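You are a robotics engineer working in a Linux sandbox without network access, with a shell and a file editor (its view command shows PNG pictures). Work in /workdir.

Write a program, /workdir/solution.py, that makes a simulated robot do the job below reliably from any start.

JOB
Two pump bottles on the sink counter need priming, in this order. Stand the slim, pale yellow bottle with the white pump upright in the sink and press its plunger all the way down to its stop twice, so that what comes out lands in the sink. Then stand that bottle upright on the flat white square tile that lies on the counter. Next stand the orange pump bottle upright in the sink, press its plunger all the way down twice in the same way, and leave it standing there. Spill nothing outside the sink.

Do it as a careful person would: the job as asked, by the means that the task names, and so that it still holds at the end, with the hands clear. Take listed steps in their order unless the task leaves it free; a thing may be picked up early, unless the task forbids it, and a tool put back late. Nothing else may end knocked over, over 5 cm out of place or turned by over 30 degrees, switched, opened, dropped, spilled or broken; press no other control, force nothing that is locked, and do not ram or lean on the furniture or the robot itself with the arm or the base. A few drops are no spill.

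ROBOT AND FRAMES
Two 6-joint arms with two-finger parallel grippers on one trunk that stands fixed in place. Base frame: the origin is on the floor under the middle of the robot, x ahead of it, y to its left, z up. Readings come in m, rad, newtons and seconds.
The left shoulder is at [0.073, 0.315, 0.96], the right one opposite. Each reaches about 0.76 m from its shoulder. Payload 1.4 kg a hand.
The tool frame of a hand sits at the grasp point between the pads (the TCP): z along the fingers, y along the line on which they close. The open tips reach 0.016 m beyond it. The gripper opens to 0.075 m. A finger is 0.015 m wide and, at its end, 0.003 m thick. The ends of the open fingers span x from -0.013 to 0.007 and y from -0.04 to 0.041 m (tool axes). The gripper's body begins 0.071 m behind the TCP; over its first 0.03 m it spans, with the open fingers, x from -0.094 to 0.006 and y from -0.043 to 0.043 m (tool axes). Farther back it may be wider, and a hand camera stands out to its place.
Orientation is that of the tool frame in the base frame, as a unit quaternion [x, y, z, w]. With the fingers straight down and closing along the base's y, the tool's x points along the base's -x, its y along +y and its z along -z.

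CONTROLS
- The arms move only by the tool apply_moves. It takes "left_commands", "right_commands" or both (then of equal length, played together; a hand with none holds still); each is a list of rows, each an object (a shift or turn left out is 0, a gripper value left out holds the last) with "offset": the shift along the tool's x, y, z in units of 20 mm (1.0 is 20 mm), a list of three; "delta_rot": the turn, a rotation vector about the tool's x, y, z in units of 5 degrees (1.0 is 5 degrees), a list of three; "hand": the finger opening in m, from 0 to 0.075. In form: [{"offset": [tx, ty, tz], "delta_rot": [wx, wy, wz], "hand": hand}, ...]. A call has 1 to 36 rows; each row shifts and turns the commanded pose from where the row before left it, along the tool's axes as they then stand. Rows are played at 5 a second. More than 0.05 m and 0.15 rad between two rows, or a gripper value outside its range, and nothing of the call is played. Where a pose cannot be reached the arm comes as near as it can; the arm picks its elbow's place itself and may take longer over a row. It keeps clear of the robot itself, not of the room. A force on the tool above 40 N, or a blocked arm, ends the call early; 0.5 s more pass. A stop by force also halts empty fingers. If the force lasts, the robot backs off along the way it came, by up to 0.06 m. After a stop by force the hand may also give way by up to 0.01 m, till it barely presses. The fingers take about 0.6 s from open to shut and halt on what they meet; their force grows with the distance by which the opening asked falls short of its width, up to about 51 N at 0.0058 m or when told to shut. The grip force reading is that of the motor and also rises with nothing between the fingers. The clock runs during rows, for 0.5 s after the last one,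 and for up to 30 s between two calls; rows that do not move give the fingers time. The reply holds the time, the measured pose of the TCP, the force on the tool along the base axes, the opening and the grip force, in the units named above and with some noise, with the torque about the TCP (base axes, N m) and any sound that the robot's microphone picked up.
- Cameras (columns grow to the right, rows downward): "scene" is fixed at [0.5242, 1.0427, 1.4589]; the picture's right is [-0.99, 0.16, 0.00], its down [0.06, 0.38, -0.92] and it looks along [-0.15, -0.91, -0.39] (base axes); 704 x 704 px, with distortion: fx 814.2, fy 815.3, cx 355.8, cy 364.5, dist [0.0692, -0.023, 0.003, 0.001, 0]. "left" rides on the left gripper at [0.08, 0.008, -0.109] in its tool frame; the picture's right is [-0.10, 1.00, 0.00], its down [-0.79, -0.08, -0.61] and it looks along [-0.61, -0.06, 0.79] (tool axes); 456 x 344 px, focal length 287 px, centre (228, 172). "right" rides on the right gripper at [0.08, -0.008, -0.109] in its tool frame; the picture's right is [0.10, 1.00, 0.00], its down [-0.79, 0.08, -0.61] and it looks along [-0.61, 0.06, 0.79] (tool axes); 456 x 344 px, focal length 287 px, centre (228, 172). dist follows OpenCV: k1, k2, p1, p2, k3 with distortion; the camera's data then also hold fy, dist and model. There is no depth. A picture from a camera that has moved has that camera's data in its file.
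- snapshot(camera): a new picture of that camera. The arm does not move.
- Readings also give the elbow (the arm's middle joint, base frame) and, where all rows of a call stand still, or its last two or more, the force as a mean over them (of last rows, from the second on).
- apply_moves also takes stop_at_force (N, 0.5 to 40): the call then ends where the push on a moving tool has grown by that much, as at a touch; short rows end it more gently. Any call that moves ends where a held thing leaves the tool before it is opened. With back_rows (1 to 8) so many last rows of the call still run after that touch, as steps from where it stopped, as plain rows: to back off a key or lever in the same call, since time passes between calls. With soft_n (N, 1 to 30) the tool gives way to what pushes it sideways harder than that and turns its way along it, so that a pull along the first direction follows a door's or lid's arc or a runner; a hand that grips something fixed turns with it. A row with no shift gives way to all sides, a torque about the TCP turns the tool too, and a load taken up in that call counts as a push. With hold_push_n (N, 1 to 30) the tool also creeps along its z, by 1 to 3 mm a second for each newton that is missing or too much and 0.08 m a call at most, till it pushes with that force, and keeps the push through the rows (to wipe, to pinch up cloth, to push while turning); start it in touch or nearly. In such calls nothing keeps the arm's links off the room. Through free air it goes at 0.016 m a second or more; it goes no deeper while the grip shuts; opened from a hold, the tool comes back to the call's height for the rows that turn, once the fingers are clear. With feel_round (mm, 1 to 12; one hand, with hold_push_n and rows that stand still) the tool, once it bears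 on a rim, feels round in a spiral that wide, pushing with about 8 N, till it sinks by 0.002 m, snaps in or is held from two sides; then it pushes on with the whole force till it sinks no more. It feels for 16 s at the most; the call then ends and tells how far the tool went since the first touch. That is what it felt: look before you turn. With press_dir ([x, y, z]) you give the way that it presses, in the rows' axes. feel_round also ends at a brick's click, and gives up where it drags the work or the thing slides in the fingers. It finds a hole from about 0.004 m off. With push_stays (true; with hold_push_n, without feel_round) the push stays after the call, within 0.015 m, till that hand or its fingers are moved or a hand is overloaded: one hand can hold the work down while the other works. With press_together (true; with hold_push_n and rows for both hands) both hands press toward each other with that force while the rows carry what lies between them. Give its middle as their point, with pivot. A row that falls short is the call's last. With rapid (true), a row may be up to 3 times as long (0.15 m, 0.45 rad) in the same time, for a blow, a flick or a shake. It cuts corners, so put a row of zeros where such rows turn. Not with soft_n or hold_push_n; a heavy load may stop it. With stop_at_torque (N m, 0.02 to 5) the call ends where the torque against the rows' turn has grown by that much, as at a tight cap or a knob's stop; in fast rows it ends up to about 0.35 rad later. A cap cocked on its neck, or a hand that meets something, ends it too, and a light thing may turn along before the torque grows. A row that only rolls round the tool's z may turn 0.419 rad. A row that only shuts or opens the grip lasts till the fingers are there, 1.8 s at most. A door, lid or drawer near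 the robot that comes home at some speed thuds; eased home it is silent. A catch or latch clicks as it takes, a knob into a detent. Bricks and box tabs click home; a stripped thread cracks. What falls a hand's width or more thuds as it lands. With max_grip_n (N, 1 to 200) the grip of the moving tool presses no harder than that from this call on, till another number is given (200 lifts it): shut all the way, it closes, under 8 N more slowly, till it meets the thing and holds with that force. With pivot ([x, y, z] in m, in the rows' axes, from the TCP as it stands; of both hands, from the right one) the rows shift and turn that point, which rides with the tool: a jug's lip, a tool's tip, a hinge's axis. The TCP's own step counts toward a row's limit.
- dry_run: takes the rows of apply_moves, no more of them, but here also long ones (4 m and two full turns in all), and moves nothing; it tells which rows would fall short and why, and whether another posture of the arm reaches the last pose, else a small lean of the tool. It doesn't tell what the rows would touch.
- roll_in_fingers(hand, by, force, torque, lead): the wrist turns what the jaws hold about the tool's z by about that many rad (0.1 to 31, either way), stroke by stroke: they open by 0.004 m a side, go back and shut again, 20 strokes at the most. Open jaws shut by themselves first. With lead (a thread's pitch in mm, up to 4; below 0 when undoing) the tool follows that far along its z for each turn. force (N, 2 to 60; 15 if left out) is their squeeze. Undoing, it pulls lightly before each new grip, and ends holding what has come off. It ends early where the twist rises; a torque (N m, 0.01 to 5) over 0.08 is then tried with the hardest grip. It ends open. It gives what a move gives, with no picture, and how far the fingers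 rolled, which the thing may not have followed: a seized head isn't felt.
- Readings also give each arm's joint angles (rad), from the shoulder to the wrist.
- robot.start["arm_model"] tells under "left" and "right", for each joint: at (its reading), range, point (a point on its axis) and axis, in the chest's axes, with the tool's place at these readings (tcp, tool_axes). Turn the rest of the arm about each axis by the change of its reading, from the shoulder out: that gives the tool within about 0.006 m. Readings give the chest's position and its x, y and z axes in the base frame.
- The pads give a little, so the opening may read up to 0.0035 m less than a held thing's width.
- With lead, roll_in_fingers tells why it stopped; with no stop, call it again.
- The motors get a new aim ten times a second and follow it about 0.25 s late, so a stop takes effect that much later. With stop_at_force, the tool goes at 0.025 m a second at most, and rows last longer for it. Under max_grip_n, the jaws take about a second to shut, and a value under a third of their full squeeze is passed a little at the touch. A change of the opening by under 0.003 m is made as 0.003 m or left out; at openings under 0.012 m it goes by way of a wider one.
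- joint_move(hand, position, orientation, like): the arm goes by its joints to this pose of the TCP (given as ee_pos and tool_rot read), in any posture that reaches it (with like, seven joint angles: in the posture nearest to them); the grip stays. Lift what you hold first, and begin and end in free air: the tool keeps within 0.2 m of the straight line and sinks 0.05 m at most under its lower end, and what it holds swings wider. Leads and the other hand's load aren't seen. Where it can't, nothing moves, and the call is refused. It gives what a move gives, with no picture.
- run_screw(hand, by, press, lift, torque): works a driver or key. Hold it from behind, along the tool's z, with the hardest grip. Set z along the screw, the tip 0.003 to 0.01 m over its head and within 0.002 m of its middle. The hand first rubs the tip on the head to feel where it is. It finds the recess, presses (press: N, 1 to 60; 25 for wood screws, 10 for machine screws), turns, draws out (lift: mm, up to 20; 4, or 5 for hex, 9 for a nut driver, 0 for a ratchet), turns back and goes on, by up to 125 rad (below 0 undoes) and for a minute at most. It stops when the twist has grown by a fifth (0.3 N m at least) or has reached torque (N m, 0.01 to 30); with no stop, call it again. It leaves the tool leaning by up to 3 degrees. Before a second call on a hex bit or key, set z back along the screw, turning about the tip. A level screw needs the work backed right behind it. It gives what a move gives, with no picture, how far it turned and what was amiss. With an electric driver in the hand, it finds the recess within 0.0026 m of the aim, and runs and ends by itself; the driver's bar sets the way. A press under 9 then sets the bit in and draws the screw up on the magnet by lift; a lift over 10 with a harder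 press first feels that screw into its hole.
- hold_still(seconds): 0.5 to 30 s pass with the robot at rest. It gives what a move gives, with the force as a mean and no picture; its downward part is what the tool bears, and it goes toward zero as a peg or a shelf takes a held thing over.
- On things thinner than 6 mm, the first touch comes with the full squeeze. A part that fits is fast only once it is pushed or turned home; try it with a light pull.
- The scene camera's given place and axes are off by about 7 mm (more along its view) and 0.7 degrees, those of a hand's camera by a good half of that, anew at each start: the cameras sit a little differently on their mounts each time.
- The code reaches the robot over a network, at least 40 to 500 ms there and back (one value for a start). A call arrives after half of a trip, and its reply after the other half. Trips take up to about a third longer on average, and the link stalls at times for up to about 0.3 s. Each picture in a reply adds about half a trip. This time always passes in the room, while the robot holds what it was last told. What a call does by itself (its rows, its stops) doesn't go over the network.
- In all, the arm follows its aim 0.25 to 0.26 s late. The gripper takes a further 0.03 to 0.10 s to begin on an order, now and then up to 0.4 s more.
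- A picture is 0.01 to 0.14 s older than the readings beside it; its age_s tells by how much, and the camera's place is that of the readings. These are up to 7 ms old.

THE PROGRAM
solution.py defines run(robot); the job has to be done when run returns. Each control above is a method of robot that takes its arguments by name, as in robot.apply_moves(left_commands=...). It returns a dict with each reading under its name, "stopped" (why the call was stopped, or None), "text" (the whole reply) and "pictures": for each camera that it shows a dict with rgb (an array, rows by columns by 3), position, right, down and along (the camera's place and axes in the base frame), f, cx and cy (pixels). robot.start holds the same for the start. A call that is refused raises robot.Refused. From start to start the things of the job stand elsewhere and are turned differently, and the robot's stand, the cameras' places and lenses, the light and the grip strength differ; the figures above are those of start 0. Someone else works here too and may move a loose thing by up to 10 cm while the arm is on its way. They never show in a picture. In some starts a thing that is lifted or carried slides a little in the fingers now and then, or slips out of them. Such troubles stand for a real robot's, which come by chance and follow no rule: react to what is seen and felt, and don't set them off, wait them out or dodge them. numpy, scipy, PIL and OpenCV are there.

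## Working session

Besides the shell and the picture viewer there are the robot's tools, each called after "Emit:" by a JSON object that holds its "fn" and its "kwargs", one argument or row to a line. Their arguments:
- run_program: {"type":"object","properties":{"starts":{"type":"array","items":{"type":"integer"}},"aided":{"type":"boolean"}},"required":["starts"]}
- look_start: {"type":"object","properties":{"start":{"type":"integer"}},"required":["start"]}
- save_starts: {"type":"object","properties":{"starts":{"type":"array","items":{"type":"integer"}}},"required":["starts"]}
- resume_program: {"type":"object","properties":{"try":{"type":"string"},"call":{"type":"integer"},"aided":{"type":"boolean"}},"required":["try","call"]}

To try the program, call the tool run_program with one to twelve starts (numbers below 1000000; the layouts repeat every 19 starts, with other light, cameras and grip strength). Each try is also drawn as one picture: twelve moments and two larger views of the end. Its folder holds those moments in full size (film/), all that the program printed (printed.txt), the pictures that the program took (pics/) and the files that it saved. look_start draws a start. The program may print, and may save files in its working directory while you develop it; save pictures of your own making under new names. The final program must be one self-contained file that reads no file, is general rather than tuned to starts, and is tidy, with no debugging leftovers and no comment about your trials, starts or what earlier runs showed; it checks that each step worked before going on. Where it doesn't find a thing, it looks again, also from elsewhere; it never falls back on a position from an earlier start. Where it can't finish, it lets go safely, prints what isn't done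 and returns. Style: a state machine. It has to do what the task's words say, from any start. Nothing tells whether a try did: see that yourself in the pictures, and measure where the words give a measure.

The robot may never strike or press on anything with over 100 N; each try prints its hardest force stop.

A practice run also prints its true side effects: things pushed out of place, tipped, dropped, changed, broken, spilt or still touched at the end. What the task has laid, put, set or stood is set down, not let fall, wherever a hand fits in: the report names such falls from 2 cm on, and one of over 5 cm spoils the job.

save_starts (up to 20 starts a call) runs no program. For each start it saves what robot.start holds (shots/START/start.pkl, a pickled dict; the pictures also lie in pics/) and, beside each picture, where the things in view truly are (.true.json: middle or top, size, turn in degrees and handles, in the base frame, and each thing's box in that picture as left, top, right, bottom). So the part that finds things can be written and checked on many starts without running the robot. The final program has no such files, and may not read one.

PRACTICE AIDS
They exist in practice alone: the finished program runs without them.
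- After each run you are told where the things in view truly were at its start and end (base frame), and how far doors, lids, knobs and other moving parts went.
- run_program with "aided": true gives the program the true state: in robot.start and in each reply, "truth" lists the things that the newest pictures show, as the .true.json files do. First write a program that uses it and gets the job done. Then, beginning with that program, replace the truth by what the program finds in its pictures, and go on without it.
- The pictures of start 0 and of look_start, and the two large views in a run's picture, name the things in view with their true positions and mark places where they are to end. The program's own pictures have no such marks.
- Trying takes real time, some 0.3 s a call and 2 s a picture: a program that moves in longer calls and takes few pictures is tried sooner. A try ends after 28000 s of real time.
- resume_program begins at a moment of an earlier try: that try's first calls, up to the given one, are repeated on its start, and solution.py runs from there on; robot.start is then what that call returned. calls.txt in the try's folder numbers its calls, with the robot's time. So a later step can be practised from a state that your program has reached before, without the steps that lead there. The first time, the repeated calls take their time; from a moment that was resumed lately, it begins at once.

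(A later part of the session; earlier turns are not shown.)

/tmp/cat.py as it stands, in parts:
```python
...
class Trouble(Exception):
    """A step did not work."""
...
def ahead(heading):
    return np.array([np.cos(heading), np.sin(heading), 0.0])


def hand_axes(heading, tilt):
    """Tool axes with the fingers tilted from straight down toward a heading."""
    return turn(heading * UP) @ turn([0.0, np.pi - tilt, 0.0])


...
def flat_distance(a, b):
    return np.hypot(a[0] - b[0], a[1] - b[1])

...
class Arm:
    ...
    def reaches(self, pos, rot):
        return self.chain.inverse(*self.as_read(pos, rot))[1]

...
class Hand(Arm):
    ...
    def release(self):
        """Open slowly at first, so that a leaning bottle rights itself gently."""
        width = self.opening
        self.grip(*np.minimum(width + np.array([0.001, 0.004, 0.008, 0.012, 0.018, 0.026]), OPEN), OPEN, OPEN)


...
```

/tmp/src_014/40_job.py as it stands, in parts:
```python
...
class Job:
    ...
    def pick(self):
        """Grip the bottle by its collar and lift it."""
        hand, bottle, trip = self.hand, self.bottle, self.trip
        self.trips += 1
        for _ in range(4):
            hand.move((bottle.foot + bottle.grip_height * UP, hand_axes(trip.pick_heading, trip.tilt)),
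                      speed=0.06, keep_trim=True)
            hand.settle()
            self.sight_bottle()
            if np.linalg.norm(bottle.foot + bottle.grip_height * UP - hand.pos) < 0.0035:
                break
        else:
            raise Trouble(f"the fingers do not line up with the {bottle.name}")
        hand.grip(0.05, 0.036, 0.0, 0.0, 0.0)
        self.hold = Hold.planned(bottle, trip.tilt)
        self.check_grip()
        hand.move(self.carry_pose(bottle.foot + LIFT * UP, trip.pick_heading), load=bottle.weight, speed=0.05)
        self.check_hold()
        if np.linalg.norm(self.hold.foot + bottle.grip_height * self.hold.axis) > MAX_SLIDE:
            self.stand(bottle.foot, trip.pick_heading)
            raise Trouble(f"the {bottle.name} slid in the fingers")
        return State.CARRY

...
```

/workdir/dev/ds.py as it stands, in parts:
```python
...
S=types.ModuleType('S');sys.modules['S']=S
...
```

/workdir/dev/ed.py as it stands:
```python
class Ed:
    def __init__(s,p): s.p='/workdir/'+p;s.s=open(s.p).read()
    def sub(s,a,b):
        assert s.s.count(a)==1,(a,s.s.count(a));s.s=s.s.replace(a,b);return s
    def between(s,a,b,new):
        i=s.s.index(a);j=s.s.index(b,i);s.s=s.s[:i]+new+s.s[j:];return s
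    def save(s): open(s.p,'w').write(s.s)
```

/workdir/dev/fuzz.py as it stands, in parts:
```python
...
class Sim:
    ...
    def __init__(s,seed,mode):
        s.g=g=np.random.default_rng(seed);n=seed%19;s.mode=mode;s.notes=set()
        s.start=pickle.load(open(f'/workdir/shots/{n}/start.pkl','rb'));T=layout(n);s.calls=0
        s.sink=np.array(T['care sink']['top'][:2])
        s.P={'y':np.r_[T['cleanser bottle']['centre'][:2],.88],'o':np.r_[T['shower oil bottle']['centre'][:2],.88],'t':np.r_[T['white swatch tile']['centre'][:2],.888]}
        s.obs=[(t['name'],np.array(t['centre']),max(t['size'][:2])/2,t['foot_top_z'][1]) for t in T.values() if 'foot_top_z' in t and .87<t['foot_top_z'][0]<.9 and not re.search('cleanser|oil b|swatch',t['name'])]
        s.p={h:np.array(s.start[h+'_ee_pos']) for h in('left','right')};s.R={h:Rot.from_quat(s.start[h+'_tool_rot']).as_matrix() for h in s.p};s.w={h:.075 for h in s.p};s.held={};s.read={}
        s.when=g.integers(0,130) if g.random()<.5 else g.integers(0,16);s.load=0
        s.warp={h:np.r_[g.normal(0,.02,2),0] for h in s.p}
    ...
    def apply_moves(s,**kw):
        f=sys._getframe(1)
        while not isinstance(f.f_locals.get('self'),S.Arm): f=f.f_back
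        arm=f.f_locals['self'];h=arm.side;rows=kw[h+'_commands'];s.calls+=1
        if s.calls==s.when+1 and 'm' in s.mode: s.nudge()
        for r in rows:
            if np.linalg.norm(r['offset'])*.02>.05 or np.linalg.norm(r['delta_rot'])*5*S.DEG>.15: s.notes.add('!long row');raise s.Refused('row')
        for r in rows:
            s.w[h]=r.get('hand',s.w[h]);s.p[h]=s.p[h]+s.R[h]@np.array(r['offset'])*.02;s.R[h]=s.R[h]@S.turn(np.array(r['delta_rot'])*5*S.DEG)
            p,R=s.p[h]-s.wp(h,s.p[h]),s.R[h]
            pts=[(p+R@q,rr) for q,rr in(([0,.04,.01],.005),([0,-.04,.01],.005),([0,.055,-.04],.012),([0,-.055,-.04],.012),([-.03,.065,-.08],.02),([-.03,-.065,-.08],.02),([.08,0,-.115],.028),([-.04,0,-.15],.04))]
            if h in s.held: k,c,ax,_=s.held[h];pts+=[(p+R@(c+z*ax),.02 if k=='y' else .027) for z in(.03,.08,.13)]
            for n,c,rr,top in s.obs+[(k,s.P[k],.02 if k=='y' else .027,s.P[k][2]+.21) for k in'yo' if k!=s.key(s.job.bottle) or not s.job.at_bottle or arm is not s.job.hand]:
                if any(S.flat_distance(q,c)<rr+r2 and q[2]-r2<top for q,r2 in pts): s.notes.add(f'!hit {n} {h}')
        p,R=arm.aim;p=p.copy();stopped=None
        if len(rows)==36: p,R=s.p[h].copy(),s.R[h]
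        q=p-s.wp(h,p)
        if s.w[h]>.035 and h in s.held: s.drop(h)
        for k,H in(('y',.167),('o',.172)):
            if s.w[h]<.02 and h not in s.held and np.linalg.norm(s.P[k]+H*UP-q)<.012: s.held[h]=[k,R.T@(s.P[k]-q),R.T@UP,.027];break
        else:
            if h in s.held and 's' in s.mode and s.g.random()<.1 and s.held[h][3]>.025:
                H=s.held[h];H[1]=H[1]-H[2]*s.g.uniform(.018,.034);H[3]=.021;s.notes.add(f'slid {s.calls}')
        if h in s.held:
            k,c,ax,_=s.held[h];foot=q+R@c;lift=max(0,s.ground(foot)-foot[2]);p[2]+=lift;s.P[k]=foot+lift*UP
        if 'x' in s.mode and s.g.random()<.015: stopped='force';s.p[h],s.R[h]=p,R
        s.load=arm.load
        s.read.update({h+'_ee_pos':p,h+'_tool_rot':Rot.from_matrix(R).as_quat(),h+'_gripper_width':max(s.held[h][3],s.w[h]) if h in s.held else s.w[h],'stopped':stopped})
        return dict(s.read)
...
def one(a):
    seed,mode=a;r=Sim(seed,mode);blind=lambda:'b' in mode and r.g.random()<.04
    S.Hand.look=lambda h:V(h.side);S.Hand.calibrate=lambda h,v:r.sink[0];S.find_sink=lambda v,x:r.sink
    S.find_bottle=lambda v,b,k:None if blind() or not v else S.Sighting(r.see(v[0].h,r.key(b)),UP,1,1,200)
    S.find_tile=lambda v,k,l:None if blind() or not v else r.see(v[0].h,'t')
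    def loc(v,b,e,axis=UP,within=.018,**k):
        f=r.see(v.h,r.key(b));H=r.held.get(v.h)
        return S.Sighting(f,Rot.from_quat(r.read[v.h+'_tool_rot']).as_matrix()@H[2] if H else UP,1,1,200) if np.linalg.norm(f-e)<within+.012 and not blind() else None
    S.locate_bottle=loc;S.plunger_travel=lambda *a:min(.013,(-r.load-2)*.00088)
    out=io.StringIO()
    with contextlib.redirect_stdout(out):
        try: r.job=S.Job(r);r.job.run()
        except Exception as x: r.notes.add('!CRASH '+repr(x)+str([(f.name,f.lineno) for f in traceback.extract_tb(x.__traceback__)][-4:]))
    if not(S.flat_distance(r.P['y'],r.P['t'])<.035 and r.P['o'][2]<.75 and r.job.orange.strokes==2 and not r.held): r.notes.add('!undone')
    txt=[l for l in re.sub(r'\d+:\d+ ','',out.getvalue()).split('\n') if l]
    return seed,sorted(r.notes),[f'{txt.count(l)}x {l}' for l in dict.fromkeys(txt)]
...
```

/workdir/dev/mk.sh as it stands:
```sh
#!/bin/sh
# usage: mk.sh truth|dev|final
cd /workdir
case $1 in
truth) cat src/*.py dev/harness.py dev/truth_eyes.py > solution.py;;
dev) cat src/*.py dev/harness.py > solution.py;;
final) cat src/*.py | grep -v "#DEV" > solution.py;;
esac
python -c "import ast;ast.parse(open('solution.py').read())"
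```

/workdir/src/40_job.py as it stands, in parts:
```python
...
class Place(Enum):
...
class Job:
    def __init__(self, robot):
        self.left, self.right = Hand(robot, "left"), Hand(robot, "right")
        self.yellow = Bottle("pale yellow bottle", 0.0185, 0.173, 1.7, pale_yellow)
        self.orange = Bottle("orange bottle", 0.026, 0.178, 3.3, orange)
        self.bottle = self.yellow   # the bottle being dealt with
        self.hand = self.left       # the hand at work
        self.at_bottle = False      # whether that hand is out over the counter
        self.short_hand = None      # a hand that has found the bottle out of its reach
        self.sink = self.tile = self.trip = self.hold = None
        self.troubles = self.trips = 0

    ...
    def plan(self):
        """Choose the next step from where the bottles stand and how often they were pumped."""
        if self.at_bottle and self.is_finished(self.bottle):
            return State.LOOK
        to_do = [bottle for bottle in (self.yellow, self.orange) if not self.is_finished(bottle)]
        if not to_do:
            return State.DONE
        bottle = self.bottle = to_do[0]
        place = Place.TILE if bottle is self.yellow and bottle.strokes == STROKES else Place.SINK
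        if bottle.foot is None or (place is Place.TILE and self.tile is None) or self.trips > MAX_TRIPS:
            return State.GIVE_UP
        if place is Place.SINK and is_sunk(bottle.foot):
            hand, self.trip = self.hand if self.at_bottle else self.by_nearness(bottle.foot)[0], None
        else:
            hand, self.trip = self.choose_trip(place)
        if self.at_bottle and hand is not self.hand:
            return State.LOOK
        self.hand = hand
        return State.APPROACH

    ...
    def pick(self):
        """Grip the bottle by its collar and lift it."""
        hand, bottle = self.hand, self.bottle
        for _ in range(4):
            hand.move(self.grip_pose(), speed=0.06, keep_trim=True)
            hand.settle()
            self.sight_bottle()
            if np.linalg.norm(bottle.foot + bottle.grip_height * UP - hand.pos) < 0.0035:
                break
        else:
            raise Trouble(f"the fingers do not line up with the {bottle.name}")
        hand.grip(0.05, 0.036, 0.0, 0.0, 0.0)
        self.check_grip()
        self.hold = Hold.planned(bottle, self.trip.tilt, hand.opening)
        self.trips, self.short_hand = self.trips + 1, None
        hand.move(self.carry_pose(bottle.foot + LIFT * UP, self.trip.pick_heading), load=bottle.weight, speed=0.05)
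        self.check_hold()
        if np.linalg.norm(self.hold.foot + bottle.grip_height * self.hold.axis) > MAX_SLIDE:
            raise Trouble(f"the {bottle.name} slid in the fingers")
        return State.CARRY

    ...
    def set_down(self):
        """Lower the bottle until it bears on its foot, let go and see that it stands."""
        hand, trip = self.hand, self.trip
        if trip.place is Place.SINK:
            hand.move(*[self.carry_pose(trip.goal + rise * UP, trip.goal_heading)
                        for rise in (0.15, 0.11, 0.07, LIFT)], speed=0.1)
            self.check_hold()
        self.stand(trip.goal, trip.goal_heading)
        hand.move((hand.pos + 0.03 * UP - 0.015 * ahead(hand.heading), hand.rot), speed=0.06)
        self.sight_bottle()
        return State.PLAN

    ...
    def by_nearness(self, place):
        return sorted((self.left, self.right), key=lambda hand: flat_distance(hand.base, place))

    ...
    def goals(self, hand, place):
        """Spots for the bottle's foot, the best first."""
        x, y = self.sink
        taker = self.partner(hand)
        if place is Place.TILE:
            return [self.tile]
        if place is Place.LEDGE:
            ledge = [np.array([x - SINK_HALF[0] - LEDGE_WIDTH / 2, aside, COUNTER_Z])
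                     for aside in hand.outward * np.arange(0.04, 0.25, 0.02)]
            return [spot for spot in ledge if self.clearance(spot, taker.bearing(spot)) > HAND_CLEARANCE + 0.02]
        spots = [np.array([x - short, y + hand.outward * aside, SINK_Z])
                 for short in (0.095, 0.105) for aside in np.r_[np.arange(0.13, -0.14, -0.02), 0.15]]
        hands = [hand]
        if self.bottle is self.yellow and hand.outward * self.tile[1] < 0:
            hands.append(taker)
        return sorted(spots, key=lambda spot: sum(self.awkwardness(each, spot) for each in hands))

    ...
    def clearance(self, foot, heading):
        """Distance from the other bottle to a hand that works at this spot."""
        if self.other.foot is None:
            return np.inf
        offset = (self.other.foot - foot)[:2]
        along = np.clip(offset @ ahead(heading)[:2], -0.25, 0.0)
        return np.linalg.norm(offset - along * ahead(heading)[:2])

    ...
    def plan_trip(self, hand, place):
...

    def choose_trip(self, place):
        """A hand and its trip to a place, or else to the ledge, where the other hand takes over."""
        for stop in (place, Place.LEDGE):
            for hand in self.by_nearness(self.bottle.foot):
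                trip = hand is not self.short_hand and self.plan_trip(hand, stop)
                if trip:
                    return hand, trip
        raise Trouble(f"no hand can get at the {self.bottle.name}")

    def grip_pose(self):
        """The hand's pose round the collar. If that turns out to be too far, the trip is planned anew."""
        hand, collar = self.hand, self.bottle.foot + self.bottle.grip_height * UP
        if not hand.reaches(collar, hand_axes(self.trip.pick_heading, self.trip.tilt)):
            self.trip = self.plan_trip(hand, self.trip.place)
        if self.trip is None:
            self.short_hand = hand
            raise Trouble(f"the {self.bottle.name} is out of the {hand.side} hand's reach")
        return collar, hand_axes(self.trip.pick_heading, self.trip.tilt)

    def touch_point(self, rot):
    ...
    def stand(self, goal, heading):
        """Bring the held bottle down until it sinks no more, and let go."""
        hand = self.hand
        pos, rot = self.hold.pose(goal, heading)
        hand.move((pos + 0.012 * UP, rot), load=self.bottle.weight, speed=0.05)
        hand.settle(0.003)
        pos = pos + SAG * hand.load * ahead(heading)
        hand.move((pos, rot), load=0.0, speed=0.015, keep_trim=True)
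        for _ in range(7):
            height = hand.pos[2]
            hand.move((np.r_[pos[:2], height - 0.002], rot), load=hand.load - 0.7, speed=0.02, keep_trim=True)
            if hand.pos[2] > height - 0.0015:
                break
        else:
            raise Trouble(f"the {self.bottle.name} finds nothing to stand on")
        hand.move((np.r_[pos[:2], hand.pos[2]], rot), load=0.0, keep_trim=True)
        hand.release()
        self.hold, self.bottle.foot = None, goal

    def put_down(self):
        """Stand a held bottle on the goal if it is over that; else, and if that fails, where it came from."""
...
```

```bash
cd /workdir && python - <<'E'
import sys;sys.path.insert(0,'dev')
from ed import Ed
Ed('dev/fuzz.py').sub("""                if any(S.flat_distance(q,c)<rr+r2 and q[2]-r2<top for q,r2 in pts): s.notes.add(f'!hit {n} {h}')
""","""                d,j=max((min(rr+r2-S.flat_distance(q,c),top-q[2]+r2),j) for j,(q,r2) in enumerate(pts))
                if d>s.hits.get(n,(0,))[0]: s.hits[n]=(d,f"!hit {n} {h} {d*1000:.0f}mm part{j} {'/'.join(x.name for x in traceback.extract_stack()[-6:-2])} at {p.round(3)} hd{np.degrees(np.arctan2(-R[0,1],R[1,1])):.0f} obj{c[:2].round(3)}")
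""").sub("s.notes=set()","s.notes=set();s.hits={}").sub("    txt=[l for","    r.notes|={v[1] for v in r.hits.values()}\n    txt=[l for").save()
E
cd dev; for s in 49 53 112 151 303 95 190 342 39 43 96 257; do python fuzz.py m $s $((s+1)) | head -1 | cut -c1-220; done
```

```text
49 L11 ['!hit o right 20mm part5 one/run/approach/move at [0.384 0.011 1.007] hd35 obj[ 0.411 -0.081]'] []
53 L15 ['!hit o right 5mm part5 one/run/approach/move at [0.402 0.017 0.996] hd33 obj[ 0.443 -0.082]'] []
112 L17 ['!hit o right 1mm part5 one/run/approach/move at [ 0.398 -0.071  1.01 ] hd36 obj[ 0.442 -0.176]'] []
151 L18 ['!hit o right 5mm part5 one/run/approach/move at [ 0.477 -0.03   0.985] hd22 obj[ 0.483 -0.143]'] []
303 L18 ['!hit o right 1mm part5 one/run/approach/move at [ 0.47  -0.029  0.985] hd23 obj[ 0.483 -0.143]'] []
95 L0 ['!hit measuring beaker right 3mm part5 run/set_down/stand/move at [ 0.61  -0.017  0.9  ] hd28 obj[ 0.66  -0.126]', 'moved y at 1 to [0.52 0.45]'] []
190 L0 ['!hit measuring beaker right 0mm part5 run/set_down/stand/move at [ 0.617 -0.007  0.907] hd28 obj[ 0.66  -0.126]', 'moved y at 1 to [0.51 0.57]'] []
342 L0 ['!hit measuring beaker right 10mm part5 run/set_down/stand/move at [ 0.623 -0.014  0.915] hd28 obj[ 0.66  -0.126]', 'moved t at 12 to [ 0.57 -0.22]'] []
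39 L1 ['!hit o right 3mm part5 one/run/approach/move at [ 0.377 -0.019  1.01 ] hd33 obj[ 0.418 -0.121]', 'moved o at 4 to [ 0.42 -0.12]'] []
43 L5 ['!hit o right 1mm part5 one/run/approach/move at [ 0.464 -0.039  0.996] hd34 obj[ 0.484 -0.157]', 'moved y at 7 to [0.61 0.35]'] []
96 L1 ['!hit o right 1mm part5 one/run/approach/move at [ 0.367 -0.071  1.022] hd38 obj[ 0.42 -0.17]', 'moved t at 14 to [ 0.5  -0.35]'] []
257 L10 ['!hit o right 0mm part5 one/run/approach/move at [ 0.444 -0.076  0.998] hd31 obj[ 0.485 -0.181]', 'moved y at 7 to [0.58 0.34]'] []Exception ignored on flushing sys.stdout:
BrokenPipeError: [Errno 32] Broken pipe
Exception ignored on flushing sys.stdout:
BrokenPipeError: [Errno 32] Broken pipe
Exception ignored on flushing sys.stdout:
BrokenPipeError: [Errno 32] Broken pipe
Exception ignored on flushing sys.stdout:
BrokenPipeError: [Errno 32] Broken pipe
Exception ignored on flushing sys.stdout:
BrokenPipeError: [Errno 32] Broken pipe
Exception ignored on flushing sys.stdout:
BrokenPipeError: [Errno 32] Broken pipe
Exception ignored on flushing sys.stdout:
BrokenPipeError: [Errno 32] Broken pipe
Exception ignored on flushing sys.stdout:
BrokenPipeError: [Errno 32] Broken pipe
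Exception ignored on flushing sys.stdout:
BrokenPipeError: [Errno 32] Broken pipe
Exception ignored on flushing sys.stdout:
BrokenPipeError: [Errno 32] Broken pipe
Exception ignored on flushing sys.stdout:
BrokenPipeError: [Errno 32] Broken pipe
Exception ignored on flushing sys.stdout:
BrokenPipeError: [Errno 32] Broken pipe
```

```bash
cd /workdir && python - <<'E'
import sys;sys.path.insert(0,'dev')
from ed import Ed
Ed('dev/fuzz.py').sub("([0,.055,-.04],.012),([0,-.055,-.04],.012),([-.03,.065,-.08],.02),([-.03,-.065,-.08],.02)","([0,.056,-.05],.01),([0,-.056,-.05],.01),([-.03,.04,-.1],.02),([-.03,-.04,-.1],.02)").save()
e=Ed('src/40_job.py')
e.sub("        self.short_hand = None      # a hand that has found the bottle out of its reach\n","        self.ruled_out = set()      # (bottle, hand, place) of trips that are of no use as things stand\n")
e.sub("        if self.at_bottle and hand is not self.hand:","        if self.at_bottle and (hand is not self.hand or self.bottle is not at_hand):")
e.sub("        bottle = self.bottle = to_do[0]\n","        at_hand = self.bottle\n        bottle = self.bottle = to_do[0]\n")
e.sub("hand, self.trip = self.choose_trip(place)","self.bottle, hand, self.trip = self.choose_trip(place)")
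e.sub("        self.trips, self.short_hand = self.trips + 1, None\n","        self.trips += 1\n")
e.sub("        self.stand(trip.goal, trip.goal_heading)\n","        self.stand(trip.goal, trip.goal_heading)\n        self.ruled_out = {(self.bottle, each, Place.LEDGE) for each in (self.left, self.right) if trip.place is Place.LEDGE}\n")
e.sub("            return [self.tile]\n","            return [self.tile] if hand is self.by_nearness(self.tile)[0] else []\n")
e.between("    def choose_trip","    def grip_pose",'''    def choose_trip(self, place):
        """A bottle, a hand and a trip: to the place, or else by way of the ledge, or else one that makes room."""
        wanted = self.bottle
        for bottle, stop in ((wanted, place), (wanted, Place.LEDGE), (self.orange, Place.LEDGE)):
            self.bottle = bottle
            for hand in self.by_nearness(bottle.foot) if bottle.foot is not None else []:
                trip = (bottle, hand, stop) not in self.ruled_out and self.plan_trip(hand, stop)
                if trip:
                    return bottle, hand, trip
        raise Trouble(f"no hand can get at the {wanted.name}")

''')
e.between("        if not hand.reaches(collar, hand_axes(self.trip","        return collar",'''        if not hand.reaches(collar, hand_axes(self.trip.pick_heading, self.trip.tilt)):
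            trip = self.plan_trip(hand, self.trip.place)
            if trip is None:
                self.ruled_out.add((self.bottle, hand, self.trip.place))
                raise Trouble(f"the {self.bottle.name} is out of the {hand.side} hand's reach")
            self.trip = trip
''')
e.sub("along = np.clip(offset @ ahead(heading)[:2], -0.25, 0.0)","along = np.clip(offset @ ahead(heading)[:2], -0.25, -0.035)")
e.sub('"""Distance from the other bottle to a hand that works at this spot."""','"""Distance from the other bottle to the wide part of a hand that works at this spot."""')
e.save()
E
cd dev; timeout 560 python fuzz.py m 0 380 | cut -c1-260
```

```text
49 L11 ['!hit o right 2mm part3 one/run/approach/move at [0.384 0.011 1.007] hd35 obj[ 0.411 -0.081]'] []
89 L13 ['!hit sensor soap dispenser left 1mm part0 one/run/pick/move at [0.743 0.309 1.047] hd1 obj[0.786 0.41 ]', 'moved y at 5 to [0.74 0.31]'] []
126 L12 ['!hit measuring beaker right 5mm part8 one/run/pick/move at [ 0.577 -0.243  1.106] hd-25 obj[ 0.66  -0.239]', 'moved o at 13 to [ 0.58 -0.25]'] []
341 L18 ['!hit bath thermometer left 9mm part2 one/run/pick/move at [0.659 0.417 1.048] hd11 obj[0.6  0.48]', 'moved y at 3 to [0.66 0.42]'] []
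348 L6 ['!hit o right 10mm part1 run/carry/retire/move at [ 0.391 -0.035  1.092] hd39 obj[ 0.427 -0.059]', 'moved o at 69 to [ 0.43 -0.06]'] []
5 bad of 380
```

```bash
cd /workdir/dev; timeout 280 python fuzz.py s 400 552 | cut -c1-330 | tail -14;  timeout 280 python fuzz.py xb 600 752 | cut -c1-330 | tail -14
```

```text
505 L11 ['!hit o right 1mm part3 one/run/approach/move at [0.386 0.013 1.007] hd35 obj[ 0.411 -0.081]', 'slid 107', 'slid 17'] ['1x PICK: the pale yellow bottle slid in the fingers', '1x SET_DOWN: the right hand does not get to its place']
1 bad of 152
606 L17 ['!undone'] ['1x APPROACH: the right arm was stopped: force', '2x SET_DOWN: the right arm was stopped: force', '1x PUMP: the right arm was stopped: force', '1x Not done: the orange bottle, pumped 0 of 2 times, is to end in the sink.']
614 L6 ['!undone'] ['1x PUMP: the pale yellow bottle does not stand where it was', '3x PICK: the right arm was stopped: force', '1x LOOK: the right arm was stopped: force', '1x Not done: the orange bottle, pumped 0 of 2 times, is to end in the sink.']
623 L15 ['!undone'] ['6x RECOVER: the pale yellow bottle finds nothing to stand on', '1x Could not clear the hand: the pale yellow bottle finds nothing to stand on', '1x Not done: the pale yellow bottle, pumped 2 of 2 times, is to end on the tile.', '1x Not done: the orange bottle, pumped 0 of 2 times, is to end in the sink.']
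687 L3 ['!undone'] ['10x RECOVER: the pale yellow bottle finds nothing to stand on', '1x Could not clear the hand: the pale yellow bottle finds nothing to stand on', '1x Not done: the pale yellow bottle, pumped 2 of 2 times, is to end on the tile.', '1x Not done: the orange bottle, pumped 0 of 2 times, is to end in the sink.']
709 L6 ['!undone'] ['10x RECOVER: the pale yellow bottle finds nothing to stand on', '1x Could not clear the hand: the pale yellow bottle finds nothing to stand on', '1x Not done: the pale yellow bottle, pumped 0 of 2 times, is to end on the tile.', '1x Not done: the orange bottle, pumped 0 of 2 times, is to end in the sink.']
724 L2 ['!undone'] ['5x RECOVER: the pale yellow bottle finds nothing to stand on', '1x Could not clear the hand: the pale yellow bottle finds nothing to stand on', '1x Not done: the pale yellow bottle, pumped 2 of 2 times, is to end on the tile.', '1x Not done: the orange bottle, pumped 0 of 2 times, is to end in the sink.']
748 L7 ['!undone'] ['2x RECOVER: the right arm was stopped: force', '1x Could not clear the hand: the pale yellow bottle finds nothing to stand on', '1x Not done: the pale yellow bottle, pumped 2 of 2 times, is to end on the tile.', '1x Not done: the orange bottle, pumped 0 of 2 times, is to end in the sink.']
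7 bad of 152
```

```bash
cd /workdir && python - <<'E'
import sys;sys.path.insert(0,'dev')
from ed import Ed
Ed('src/40_job.py').sub("""        hand.release()
        self.hold, self.bottle.foot = None, goal
""","""        self.hold, self.bottle.foot = None, goal
        hand.release()
""").save()
E
dev/mk.sh dev; cd dev; timeout 200 python fuzz.py xbs 600 752 | cut -c1-300 | tail -6; cd ..; timeout 370 python dev/th.py '014' 'sight_bottle' 5
```

```text
629 L2 ['!undone', 'slid 126', 'slid 178', 'slid 202', 'slid 221'] ['1x PICK: the pale yellow bottle does not stand where it was', '2x PICK: the pale yellow bottle slid in the fingers', '1x SET_DOWN: the right hand does not get to its place', '1x Not done: the orange bottle, pumped 0 of 2 times, is 
642 L15 ['!undone', 'slid 38'] ['1x PICK: the left arm was stopped: force', '1x PUMP: the left arm was stopped: force', '1x CARRY: the pale yellow bottle is not seen in the fingers', '1x Not done: the orange bottle, pumped 0 of 2 times, is to end in the sink.']
650 L4 ['!undone', 'slid 153'] ['1x APPROACH: the right arm was stopped: force', '1x SET_DOWN: the right hand does not get to its place', '2x PUMP: the right arm was stopped: force', '1x Not done: the orange bottle, pumped 1 of 2 times, is to end in the sink.']
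714 L11 ['!undone', 'slid 126', 'slid 147', 'slid 163', 'slid 184', 'slid 198', 'slid 34'] ['1x SET_DOWN: the orange bottle is not seen in the fingers', '1x PUMP: the right arm was stopped: force', '1x APPROACH: the orange bottle does not stand where it was', '1x Not done: the orange bottle, pumped 
4 bad of 152
014_91:150 r pick/sight_bottle    ok e0.46 h0.88 n140 top[ 10.8  18.4   2.2] ax[ -0.0   0.1] was[  0.0   0.0]
014_91:177 r pick/sight_bottle    ok e0.46 h0.91 n154 top[  8.2  18.7   4.2] ax[  0.2  -1.4] was[  0.0   0.0]
014_91:102 r pproach/sight_bottle ok e0.50 h0.90 n145 top[ -2.3  18.9   1.2] ax[  0.4  -2.6] was[  0.0   0.0]
014_91:126 r pick/sight_bottle    ok e0.50 h0.83 n152 top[  9.3  20.6   2.6] ax[  0.4  -2.5] was[  0.0   0.0]
014_91:144 r pproach/sight_bottle ok e0.51 h0.89 n143 top[ -3.0  18.5   1.2] ax[  0.4  -2.6] was[  0.0   0.0]
190 top [  1.1   0.9   0.4] [  2.9   8.3   3.5] ax [  0.1  -0.0  -0.0] [  0.1   1.0   0.0]
```

Emit:
{"fn": "run_program", "kwargs": {
  "starts": [76,89,91,1000,1003,1006,1009,1012],
  "aided": true
}}

```text
start 76: the program ran to its end; ended at 310 s after 226 calls; force stops 0; side effects: none; picture: runs/015_start76/film.png
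truly, at the start (base frame, m): cleanser bottle middle [0.46, 0.509, 0.966], turned -67.0 degrees; care sink top [0.695, 0.14, 0.724], turned -90.0 degrees; cleanser bottle pump middle [0.458, 0.508, 1.079], slid to -0.0 (shut 0.0, open 0.013); white swatch tile middle [0.492, -0.261, 0.884], turned -127.0 degrees; shower oil bottle middle [0.49, -0.043, 0.969], turned 42.0 degrees; shower oil bottle pump middle [0.491, -0.044, 1.084], slid to -0.0 (shut 0.0, open 0.013); toothbrush middle [0.53, -0.48, 0.889], turned 0.0 degrees; dental drawer middle [0.608, -0.36, 0.747], slid to 0.0 (shut 0.0, open 0.366); nail brush middle [0.56, 0.614, 0.893], turned -75.0 degrees; measuring beaker middle [0.66, -0.126, 0.935], turned -90.0 degrees; white electric toothbrush middle [0.7, -0.39, 0.994], turned -90.0 degrees; rolled face cloth middle [0.558, -0.63, 0.899]; soap drawer middle [0.608, 0.635, 0.747], slid to 0.0 (shut 0.0, open 0.366); thermometer stand middle [0.64, 0.694, 0.925], turned -90.0 degrees; bath thermometer key middle [0.628, 0.694, 1.027], slid to -0.0 (shut 0.0, open 0.003); bath thermometer middle [0.64, 0.694, 0.98], turned -90.0 degrees
truly, at the end (base frame, m): cleanser bottle middle [0.494, -0.257, 0.974], turned -158.0 degrees; care sink top [0.695, 0.14, 0.724], turned -90.0 degrees; cleanser bottle pump middle [0.493, -0.256, 1.087], slid to -0.0 (shut 0.0, open 0.013); white swatch tile middle [0.492, -0.261, 0.884], turned -128.0 degrees; shower oil bottle middle [0.599, 0.006, 0.813], turned 43.0 degrees; shower oil bottle pump middle [0.601, 0.005, 0.928], slid to -0.0 (shut 0.0, open 0.013); toothbrush middle [0.53, -0.48, 0.889], turned 0.0 degrees
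truly, parts that move: cleanser bottle pump slides from 0 (shut) to 13 (open) mm: -0 at the start, -0 to 13 on the way, -0 at the end; shower oil bottle pump slides from 0 (shut) to 13 (open) mm: -0 at the start, -0 to 13 on the way, -0 at the end; dental drawer slides from 0 (shut) to 366 (open) mm: 0 at the start, 0 to 0 on the way, 0 at the end; soap drawer slides from 0 (shut) to 366 (open) mm: 0 at the start, 0 to 0 on the way, 0 at the end; bath thermometer key slides from 0 (shut) to 3 (open) mm: -0 at the start, -0 to -0 on the way, -0 at the end; sensor soap dispenser switch turns from 0 (shut) to 56 (open) degrees: -0 at the start, -0 to -0 on the way, -0 at the end; wax warmer heat dial turns from 0 (shut) to 180 (open) degrees: 0 at the start, 0 to 0 on the way, 0 at the end; swan neck tap heat knob turns from 0 (shut) to 90 (open) degrees: 0 at the start, 0 to 0 on the way, 0 at the end
10:7 16:12 10:7 16:12 10:6 17:12 18:13 10:7 16:13

start 89: the program ran to its end; ended at 337 s after 240 calls; force stops 0; side effects: none; picture: runs/015_start89/film.png
truly, at the start (base frame, m): cleanser bottle middle [0.646, 0.312, 0.966], turned -145.0 degrees; care sink top [0.695, 0.04, 0.724], turned -90.0 degrees; cleanser bottle pump middle [0.645, 0.313, 1.079], slid to -0.0 (shut 0.0, open 0.013); white swatch tile middle [0.535, -0.408, 0.884], turned -10.0 degrees; shower oil bottle middle [0.466, -0.238, 0.969], turned -84.0 degrees; shower oil bottle pump middle [0.464, -0.238, 1.084], slid to -0.0 (shut 0.0, open 0.013); nail brush middle [0.542, 0.45, 0.893], turned -75.0 degrees; thermometer stand middle [0.622, 0.53, 0.925], turned -90.0 degrees; measuring beaker middle [0.642, -0.29, 0.935], turned -90.0 degrees; bath thermometer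 key middle [0.61, 0.53, 1.027], slid to -0.0 (shut 0.0, open 0.003); soap drawer middle [0.608, 0.535, 0.747], slid to 0.0 (shut 0.0, open 0.366); bath thermometer middle [0.622, 0.53, 0.98], turned -90.0 degrees; toothbrush middle [0.53, -0.58, 0.889], turned 0.0 degrees; dental drawer middle [0.608, -0.46, 0.747], slid to 0.0 (shut 0.0, open 0.366); white electric toothbrush key middle [0.686, -0.49, 0.98], slid to -0.0 (shut 0.0, open 0.002); sensor soap dispenser middle [0.786, 0.41, 0.977], turned -90.0 degrees
truly, at the end (base frame, m): cleanser bottle middle [0.534, -0.405, 0.974], turned 151.0 degrees; cleanser bottle pump middle [0.535, -0.403, 1.087], slid to -0.0 (shut 0.0, open 0.013); white swatch tile middle [0.535, -0.408, 0.884], turned -10.0 degrees; shower oil bottle middle [0.591, -0.098, 0.813], turned -72.0 degrees; shower oil bottle pump middle [0.589, -0.098, 0.928], slid to -0.0 (shut 0.0, open 0.013); nail brush middle [0.542, 0.45, 0.893], turned -75.0 degrees; bath thermometer key middle [0.61, 0.53, 1.027], slid to -0.0 (shut 0.0, open 0.003); bath thermometer middle [0.622, 0.53, 0.98], turned -90.0 degrees; measuring beaker middle [0.642, -0.29, 0.935], turned -90.0 degrees
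truly, parts that move: cleanser bottle pump slides from 0 (shut) to 13 (open) mm: -0 at the start, -0 to 13 on the way, -0 at the end; shower oil bottle pump slides from 0 (shut) to 13 (open) mm: -0 at the start, -0 to 13 on the way, -0 at the end; bath thermometer key slides from 0 (shut) to 3 (open) mm: -0 at the start, -0 to -0 on the way, -0 at the end; soap drawer slides from 0 (shut) to 366 (open) mm: 0 at the start, 0 to 0 on the way, 0 at the end; dental drawer slides from 0 (shut) to 366 (open) mm: 0 at the start, 0 to 0 on the way, 0 at the end; white electric toothbrush key slides from 0 (shut) to 2 (open) mm: -0 at the start, -0 to -0 on the way, -0 at the end; sensor soap dispenser switch turns from 0 (shut) to 56 (open) degrees: -0 at the start, -0 to -0 on the way, -0 at the end; swan neck tap heat knob turns from 0 (shut) to 90 (open) degrees: 0 at the start, 0 to 0 on the way, 0 at the end
PICK: the pale yellow bottle slid in the fingers
10:6 17:14 10:8 15:12 17:12 10:6 17:13 10:8 14:13

start 91: the program ran to its end; ended at 344 s after 208 calls; force stops 0; side effects: none; picture: runs/015_start91/film.png
truly, at the start (base frame, m): cleanser bottle middle [0.444, 0.497, 0.966], turned -114.0 degrees; cleanser bottle pump middle [0.442, 0.498, 1.079], slid to -0.0 (shut 0.0, open 0.013); white swatch tile middle [0.46, -0.288, 0.884], turned 168.0 degrees; shower oil bottle middle [0.443, -0.082, 0.969], turned -32.0 degrees; shower oil bottle pump middle [0.442, -0.084, 1.084], slid to -0.0 (shut 0.0, open 0.013); nail brush middle [0.51, 0.512, 0.893], turned -75.0 degrees; soap drawer middle [0.558, 0.535, 0.747], slid to 0.0 (shut 0.0, open 0.366); thermometer stand middle [0.59, 0.592, 0.925], turned -90.0 degrees; wax pot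 middle [0.52, 0.77, 0.925], turned -90.0 degrees; measuring beaker middle [0.61, -0.228, 0.935], turned -90.0 degrees; dental drawer middle [0.558, -0.46, 0.747], slid to 0.0 (shut 0.0, open 0.366); bath thermometer key middle [0.578, 0.592, 1.027], slid to -0.0 (shut 0.0, open 0.003); toothbrush middle [0.48, -0.58, 0.889], turned 0.0 degrees; bath thermometer middle [0.59, 0.592, 0.98], turned -90.0 degrees; white electric toothbrush middle [0.65, -0.49, 0.994], turned -90.0 degrees
truly, at the end (base frame, m): cleanser bottle middle [0.461, -0.279, 0.974], turned 175.0 degrees; cleanser bottle pump middle [0.461, -0.277, 1.087], slid to -0.0 (shut 0.0, open 0.013); white swatch tile middle [0.46, -0.288, 0.884], turned 168.0 degrees; shower oil bottle middle [0.548, -0.097, 0.813], turned -37.0 degrees; shower oil bottle pump middle [0.546, -0.098, 0.928], slid to -0.0 (shut 0.0, open 0.013); nail brush middle [0.51, 0.512, 0.893], turned -75.0 degrees; measuring beaker middle [0.61, -0.228, 0.935], turned -90.0 degrees; bath thermometer key middle [0.578, 0.592, 1.027], slid to -0.0 (shut 0.0, open 0.003); bath thermometer middle [0.59, 0.592, 0.98], turned -90.0 degrees
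truly, parts that move: cleanser bottle pump slides from 0 (shut) to 13 (open) mm: -0 at the start, -0 to 13 on the way, -0 at the end; shower oil bottle pump slides from 0 (shut) to 13 (open) mm: -0 at the start, -0 to 13 on the way, -0 at the end; soap drawer slides from 0 (shut) to 366 (open) mm: 0 at the start, 0 to 0 on the way, 0 at the end; dental drawer slides from 0 (shut) to 366 (open) mm: 0 at the start, 0 to 0 on the way, 0 at the end; bath thermometer key slides from 0 (shut) to 3 (open) mm: -0 at the start, -0 to -0 on the way, -0 at the end; sensor soap dispenser switch turns from 0 (shut) to 56 (open) degrees: -0 at the start, -0 to -0 on the way, -0 at the end; wax warmer heat dial turns from 0 (shut) to 180 (open) degrees: 0 at the start, 0 to 0 on the way, 0 at the end; wax warmer lid turns from 0 (shut) to 100 (open) degrees: -0 at the start, -0 to -0 on the way, -0 at the end
10:7 16:11 17:13 10:8 15:12 17:13 10:8 15:12 16:12 10:8 14:12

start 1000: the program ran to its end; ended at 284 s after 204 calls; force stops 0; side effects: none; picture: runs/015_start1000/film.png
truly, at the start (base frame, m): cleanser bottle middle [0.471, 0.457, 0.966], turned 21.0 degrees; cleanser bottle pump middle [0.472, 0.456, 1.079], slid to -0.0 (shut 0.0, open 0.013); white swatch tile middle [0.557, -0.348, 0.884], turned -174.0 degrees; shower oil bottle middle [0.55, -0.212, 0.969], turned -3.0 degrees; shower oil bottle pump middle [0.55, -0.214, 1.084], slid to -0.0 (shut 0.0, open 0.013); nail brush middle [0.56, 0.501, 0.893], turned -75.0 degrees; measuring beaker middle [0.66, -0.239, 0.935], turned -90.0 degrees; dental drawer middle [0.608, -0.46, 0.747], slid to 0.0 (shut 0.0, open 0.366); toothbrush middle [0.53, -0.58, 0.889], turned 0.0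 degrees; soap drawer middle [0.608, 0.535, 0.747], slid to 0.0 (shut 0.0, open 0.366); bath thermometer key middle [0.628, 0.581, 1.027], slid to -0.0 (shut 0.0, open 0.003); bath thermometer middle [0.64, 0.581, 0.98], turned -90.0 degrees; white electric toothbrush middle [0.7, -0.49, 0.994], turned -90.0 degrees
truly, at the end (base frame, m): cleanser bottle middle [0.541, -0.353, 0.975], turned -73.0 degrees; cleanser bottle pump middle [0.539, -0.355, 1.087], slid to -0.0 (shut 0.0, open 0.013); white swatch tile middle [0.557, -0.348, 0.884], turned -174.0 degrees; shower oil bottle middle [0.588, -0.101, 0.813], turned 5.0 degrees; shower oil bottle pump middle [0.588, -0.103, 0.928], slid to -0.0 (shut 0.0, open 0.013); nail brush middle [0.56, 0.501, 0.893], turned -75.0 degrees
truly, parts that move: cleanser bottle pump slides from 0 (shut) to 13 (open) mm: -0 at the start, -0 to 13 on the way, -0 at the end; shower oil bottle pump slides from 0 (shut) to 13 (open) mm: -0 at the start, -0 to 13 on the way, -0 at the end; dental drawer slides from 0 (shut) to 366 (open) mm: 0 at the start, 0 to 0 on the way, 0 at the end; soap drawer slides from 0 (shut) to 366 (open) mm: 0 at the start, 0 to 0 on the way, 0 at the end; bath thermometer key slides from 0 (shut) to 3 (open) mm: -0 at the start, -0 to -0 on the way, -0 at the end; sensor soap dispenser switch turns from 0 (shut) to 56 (open) degrees: -0 at the start, -0 to -0 on the way, -0 at the end; wax warmer heat dial turns from 0 (shut) to 180 (open) degrees: 0 at the start, 0 to 0 on the way, 0 at the end; wax warmer lid turns from 0 (shut) to 100 (open) degrees: -0 at the start, -0 to -0 on the way, -0 at the end
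10:8 15:12 10:8 14:13 10:5 17:11 19:13 10:7 17:13

start 1003: the program ran to its end; ended at 353 s after 218 calls; force stops 0; side effects: none; picture: runs/015_start1003/film.png
truly, at the start (base frame, m): cleanser bottle middle [0.444, 0.497, 0.966], turned -114.0 degrees; cleanser bottle pump middle [0.442, 0.498, 1.079], slid to -0.0 (shut 0.0, open 0.013); white swatch tile middle [0.46, -0.288, 0.884], turned 168.0 degrees; shower oil bottle middle [0.443, -0.082, 0.969], turned -32.0 degrees; shower oil bottle pump middle [0.442, -0.084, 1.084], slid to -0.0 (shut 0.0, open 0.013); nail brush middle [0.51, 0.512, 0.893], turned -75.0 degrees; soap drawer middle [0.558, 0.535, 0.747], slid to 0.0 (shut 0.0, open 0.366); measuring beaker middle [0.61, -0.228, 0.935], turned -90.0 degrees; thermometer stand middle [0.59, 0.592, 0.925], turned -90.0 degrees; wax pot middle [0.52, 0.77, 0.925], turned -90.0 degrees; dental drawer middle [0.558, -0.46, 0.747], slid to 0.0 (shut 0.0, open 0.366); bath thermometer key middle [0.578, 0.592, 1.027], slid to -0.0 (shut 0.0, open 0.003); toothbrush middle [0.48, -0.58, 0.889], turned 0.0 degrees; bath thermometer middle [0.59, 0.592, 0.98], turned -90.0 degrees; white electric toothbrush middle [0.65, -0.49, 0.994], turned -90.0 degrees
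truly, at the end (base frame, m): cleanser bottle middle [0.465, -0.278, 0.974], turned 161.0 degrees; cleanser bottle pump middle [0.466, -0.277, 1.087], slid to -0.0 (shut 0.0, open 0.013); white swatch tile middle [0.46, -0.288, 0.884], turned 168.0 degrees; shower oil bottle middle [0.545, -0.093, 0.813], turned -39.0 degrees; shower oil bottle pump middle [0.544, -0.095, 0.928], slid to -0.0 (shut 0.0, open 0.013); nail brush middle [0.51, 0.512, 0.893], turned -75.0 degrees; measuring beaker middle [0.61, -0.228, 0.935], turned -90.0 degrees; bath thermometer key middle [0.578, 0.592, 1.027], slid to -0.0 (shut 0.0, open 0.003); bath thermometer middle [0.59, 0.592, 0.98], turned -90.0 degrees
truly, parts that move: cleanser bottle pump slides from 0 (shut) to 13 (open) mm: -0 at the start, -0 to 13 on the way, -0 at the end; shower oil bottle pump slides from 0 (shut) to 13 (open) mm: -0 at the start, -0 to 13 on the way, -0 at the end; soap drawer slides from 0 (shut) to 366 (open) mm: 0 at the start, 0 to 0 on the way, 0 at the end; dental drawer slides from 0 (shut) to 366 (open) mm: 0 at the start, 0 to 0 on the way, 0 at the end; bath thermometer key slides from 0 (shut) to 3 (open) mm: -0 at the start, -0 to -0 on the way, -0 at the end; sensor soap dispenser switch turns from 0 (shut) to 56 (open) degrees: -0 at the start, -0 to -0 on the way, -0 at the end; wax warmer heat dial turns from 0 (shut) to 180 (open) degrees: 0 at the start, 0 to 0 on the way, 0 at the end; wax warmer lid turns from 0 (shut) to 100 (open) degrees: -0 at the start, -0 to -0 on the way, -0 at the end
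10:6 17:12 18:12 10:6 17:12 10:7 17:12 10:7 16:13

start 1006: the program ran to its end; ended at 282 s after 210 calls; force stops 0; side effects: none; picture: runs/015_start1006/film.png
truly, at the start (base frame, m): cleanser bottle middle [0.596, 0.349, 0.966], turned 163.0 degrees; care sink top [0.695, -0.01, 0.724], turned -90.0 degrees; cleanser bottle pump middle [0.596, 0.351, 1.079], slid to -0.0 (shut 0.0, open 0.013); white swatch tile middle [0.49, -0.462, 0.884], turned -9.0 degrees; shower oil bottle middle [0.483, -0.143, 0.969], turned 163.0 degrees; shower oil bottle pump middle [0.484, -0.141, 1.084], slid to -0.0 (shut 0.0, open 0.013); nail brush middle [0.52, 0.4, 0.893], turned -75.0 degrees; measuring beaker middle [0.62, -0.34, 0.935], turned -90.0 degrees; bath thermometer key middle [0.588, 0.48, 1.027], slid to -0.0 (shut 0.0, open 0.003); bath thermometer middle [0.6, 0.48, 0.98], turned -90.0 degrees; wax pot middle [0.57, 0.72, 0.925], turned -90.0 degrees; soap drawer middle [0.608, 0.485, 0.747], slid to 0.0 (shut 0.0, open 0.366); dental drawer middle [0.608, -0.51, 0.747], slid to 0.0 (shut 0.0, open 0.366); toothbrush middle [0.53, -0.63, 0.889], turned 0.0 degrees; white electric toothbrush middle [0.7, -0.54, 0.994], turned -90.0 degrees
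truly, at the end (base frame, m): cleanser bottle middle [0.484, -0.457, 0.974], turned 96.0 degrees; care sink top [0.695, -0.01, 0.724], turned -90.0 degrees; cleanser bottle pump middle [0.486, -0.457, 1.087], slid to -0.0 (shut 0.0, open 0.013); white swatch tile middle [0.49, -0.462, 0.884], turned -9.0 degrees; shower oil bottle middle [0.586, -0.14, 0.813], turned 151.0 degrees; shower oil bottle pump middle [0.587, -0.139, 0.928], slid to -0.0 (shut 0.0, open 0.013); nail brush middle [0.52, 0.4, 0.893], turned -75.0 degrees; bath thermometer key middle [0.588, 0.48, 1.027], slid to -0.0 (shut 0.0, open 0.003); bath thermometer middle [0.6, 0.48, 0.98], turned -90.0 degrees; measuring beaker middle [0.62, -0.34, 0.935], turned -90.0 degrees; thermometer stand middle [0.6, 0.48, 0.925], turned -90.0 degrees
truly, parts that move: cleanser bottle pump slides from 0 (shut) to 13 (open) mm: -0 at the start, -0 to 13 on the way, -0 at the end; shower oil bottle pump slides from 0 (shut) to 13 (open) mm: -0 at the start, -0 to 13 on the way, -0 at the end; bath thermometer key slides from 0 (shut) to 3 (open) mm: -0 at the start, -0 to -0 on the way, -0 at the end; soap drawer slides from 0 (shut) to 366 (open) mm: 0 at the start, 0 to 0 on the way, 0 at the end; dental drawer slides from 0 (shut) to 366 (open) mm: 0 at the start, 0 to 0 on the way, 0 at the end; sensor soap dispenser switch turns from 0 (shut) to 56 (open) degrees: -0 at the start, -0 to -0 on the way, -0 at the end; wax warmer heat dial turns from 0 (shut) to 180 (open) degrees: 0 at the start, 0 to 0 on the way, 0 at the end; wax warmer lid turns from 0 (shut) to 100 (open) degrees: -0 at the start, -0 to -0 on the way, -0 at the end
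10:5 17:11 19:13 10:6 17:12 18:13 10:7 16:13 10:7 16:13

start 1009: the program ran to its end; ended at 307 s after 232 calls; force stops 0; side effects: none; picture: runs/015_start1009/film.png
truly, at the start (base frame, m): cleanser bottle middle [0.539, 0.266, 0.966], turned -23.0 degrees; cleanser bottle pump middle [0.538, 0.264, 1.079], slid to -0.0 (shut 0.0, open 0.013); white swatch tile middle [0.555, -0.472, 0.884], turned -2.0 degrees; shower oil bottle middle [0.529, -0.271, 0.969], turned 146.0 degrees; shower oil bottle pump middle [0.53, -0.269, 1.084], slid to -0.0 (shut 0.0, open 0.013); soap drawer middle [0.658, 0.385, 0.747], slid to 0.0 (shut 0.0, open 0.366); measuring beaker middle [0.71, -0.38, 0.935], turned -90.0 degrees; bath thermometer key middle [0.678, 0.44, 1.027], slid to -0.0 (shut 0.0, open 0.003); bath thermometer middle [0.69, 0.44, 0.98], turned -90.0 degrees
truly, at the end (base frame, m): cleanser bottle middle [0.543, -0.473, 0.974], turned -104.0 degrees; cleanser bottle pump middle [0.541, -0.473, 1.087], slid to -0.0 (shut 0.0, open 0.013); white swatch tile middle [0.555, -0.472, 0.884], turned -2.0 degrees; shower oil bottle middle [0.639, -0.245, 0.813], turned 139.0 degrees; shower oil bottle pump middle [0.641, -0.243, 0.928], slid to -0.0 (shut 0.0, open 0.013); nail brush middle [0.61, 0.36, 0.893], turned -75.0 degrees; bath thermometer key middle [0.678, 0.44, 1.027], slid to -0.0 (shut 0.0, open 0.003)
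truly, parts that move: cleanser bottle pump slides from 0 (shut) to 13 (open) mm: -0 at the start, -0 to 13 on the way, -0 at the end; shower oil bottle pump slides from 0 (shut) to 13 (open) mm: -0 at the start, -0 to 13 on the way, -0 at the end; soap drawer slides from 0 (shut) to 366 (open) mm: 0 at the start, 0 to 0 on the way, 0 at the end; bath thermometer key slides from 0 (shut) to 3 (open) mm: -0 at the start, -0 to -0 on the way, -0 at the end; sensor soap dispenser switch turns from 0 (shut) to 56 (open) degrees: -0 at the start, -0 to -0 on the way, -0 at the end; wax warmer heat dial turns from 0 (shut) to 180 (open) degrees: 0 at the start, 0 to 0 on the way, 0 at the end; wax warmer lid turns from 0 (shut) to 100 (open) degrees: -0 at the start, -0 to -0 on the way, -0 at the end; swan neck tap heat knob turns from 0 (shut) to 90 (open) degrees: 0 at the start, 0 to 0 on the way, 0 at the end
10:5 17:12 18:12 10:7 17:13 10:6 17:12 10:8 15:12

start 1012: the program ran to its end; ended at 332 s after 220 calls; force stops 0; side effects: none; picture: runs/015_start1012/film.png
truly, at the start (base frame, m): cleanser bottle middle [0.636, 0.273, 0.966], turned -72.0 degrees; cleanser bottle pump middle [0.634, 0.272, 1.079], slid to -0.0 (shut 0.0, open 0.013); white swatch tile middle [0.583, -0.47, 0.884], turned 26.0 degrees; shower oil bottle middle [0.484, -0.157, 0.969], turned 60.0 degrees; shower oil bottle pump middle [0.486, -0.158, 1.084], slid to -0.0 (shut 0.0, open 0.013); nail brush middle [0.536, 0.4, 0.893], turned -75.0 degrees; measuring beaker middle [0.636, -0.34, 0.935], turned -90.0 degrees; thermometer stand middle [0.616, 0.48, 0.925], turned -90.0 degrees; bath thermometer middle [0.616, 0.48, 0.98], turned -90.0 degrees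; soap drawer middle [0.608, 0.485, 0.747], slid to 0.0 (shut 0.0, open 0.366); dental drawer middle [0.608, -0.51, 0.747], slid to 0.0 (shut 0.0, open 0.366); toothbrush middle [0.53, -0.63, 0.889], turned 0.0 degrees; white electric toothbrush key middle [0.686, -0.54, 0.98], slid to -0.0 (shut 0.0, open 0.002); white electric toothbrush middle [0.7, -0.54, 0.994], turned -90.0 degrees; sensor soap dispenser middle [0.786, 0.36, 0.977], turned -90.0 degrees
truly, at the end (base frame, m): cleanser bottle middle [0.581, -0.465, 0.974], turned -133.0 degrees; cleanser bottle pump middle [0.58, -0.464, 1.087], slid to -0.0 (shut 0.0, open 0.013); white swatch tile middle [0.583, -0.47, 0.884], turned 26.0 degrees; shower oil bottle middle [0.593, -0.141, 0.813], turned 63.0 degrees; shower oil bottle pump middle [0.595, -0.142, 0.928], slid to -0.0 (shut 0.0, open 0.013); nail brush middle [0.536, 0.4, 0.893], turned -75.0 degrees; bath thermometer middle [0.616, 0.48, 0.98], turned -90.0 degrees; measuring beaker middle [0.636, -0.34, 0.935], turned -90.0 degrees; thermometer stand middle [0.616, 0.48, 0.925], turned -90.0 degrees
truly, parts that move: cleanser bottle pump slides from 0 (shut) to 13 (open) mm: -0 at the start, -0 to 13 on the way, -0 at the end; shower oil bottle pump slides from 0 (shut) to 13 (open) mm: -0 at the start, -0 to 13 on the way, -0 at the end; soap drawer slides from 0 (shut) to 366 (open) mm: 0 at the start, 0 to 0 on the way, 0 at the end; dental drawer slides from 0 (shut) to 366 (open) mm: 0 at the start, 0 to 0 on the way, 0 at the end; white electric toothbrush key slides from 0 (shut) to 2 (open) mm: -0 at the start, -0 to -0 on the way, -0 at the end; bath thermometer key slides from 0 (shut) to 3 (open) mm: -0 at the start, -0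 to -0 on the way, -0 at the end; sensor soap dispenser switch turns from 0 (shut) to 56 (open) degrees: -0 at the start, -0 to -0 on the way, -0 at the end; swan neck tap heat knob turns from 0 (shut) to 90 (open) degrees: 0 at the start, 0 to 0 on the way, 0 at the end
10:6 17:12 18:13 10:6 17:12 18:12 10:7 17:12 10:7 16:14
```

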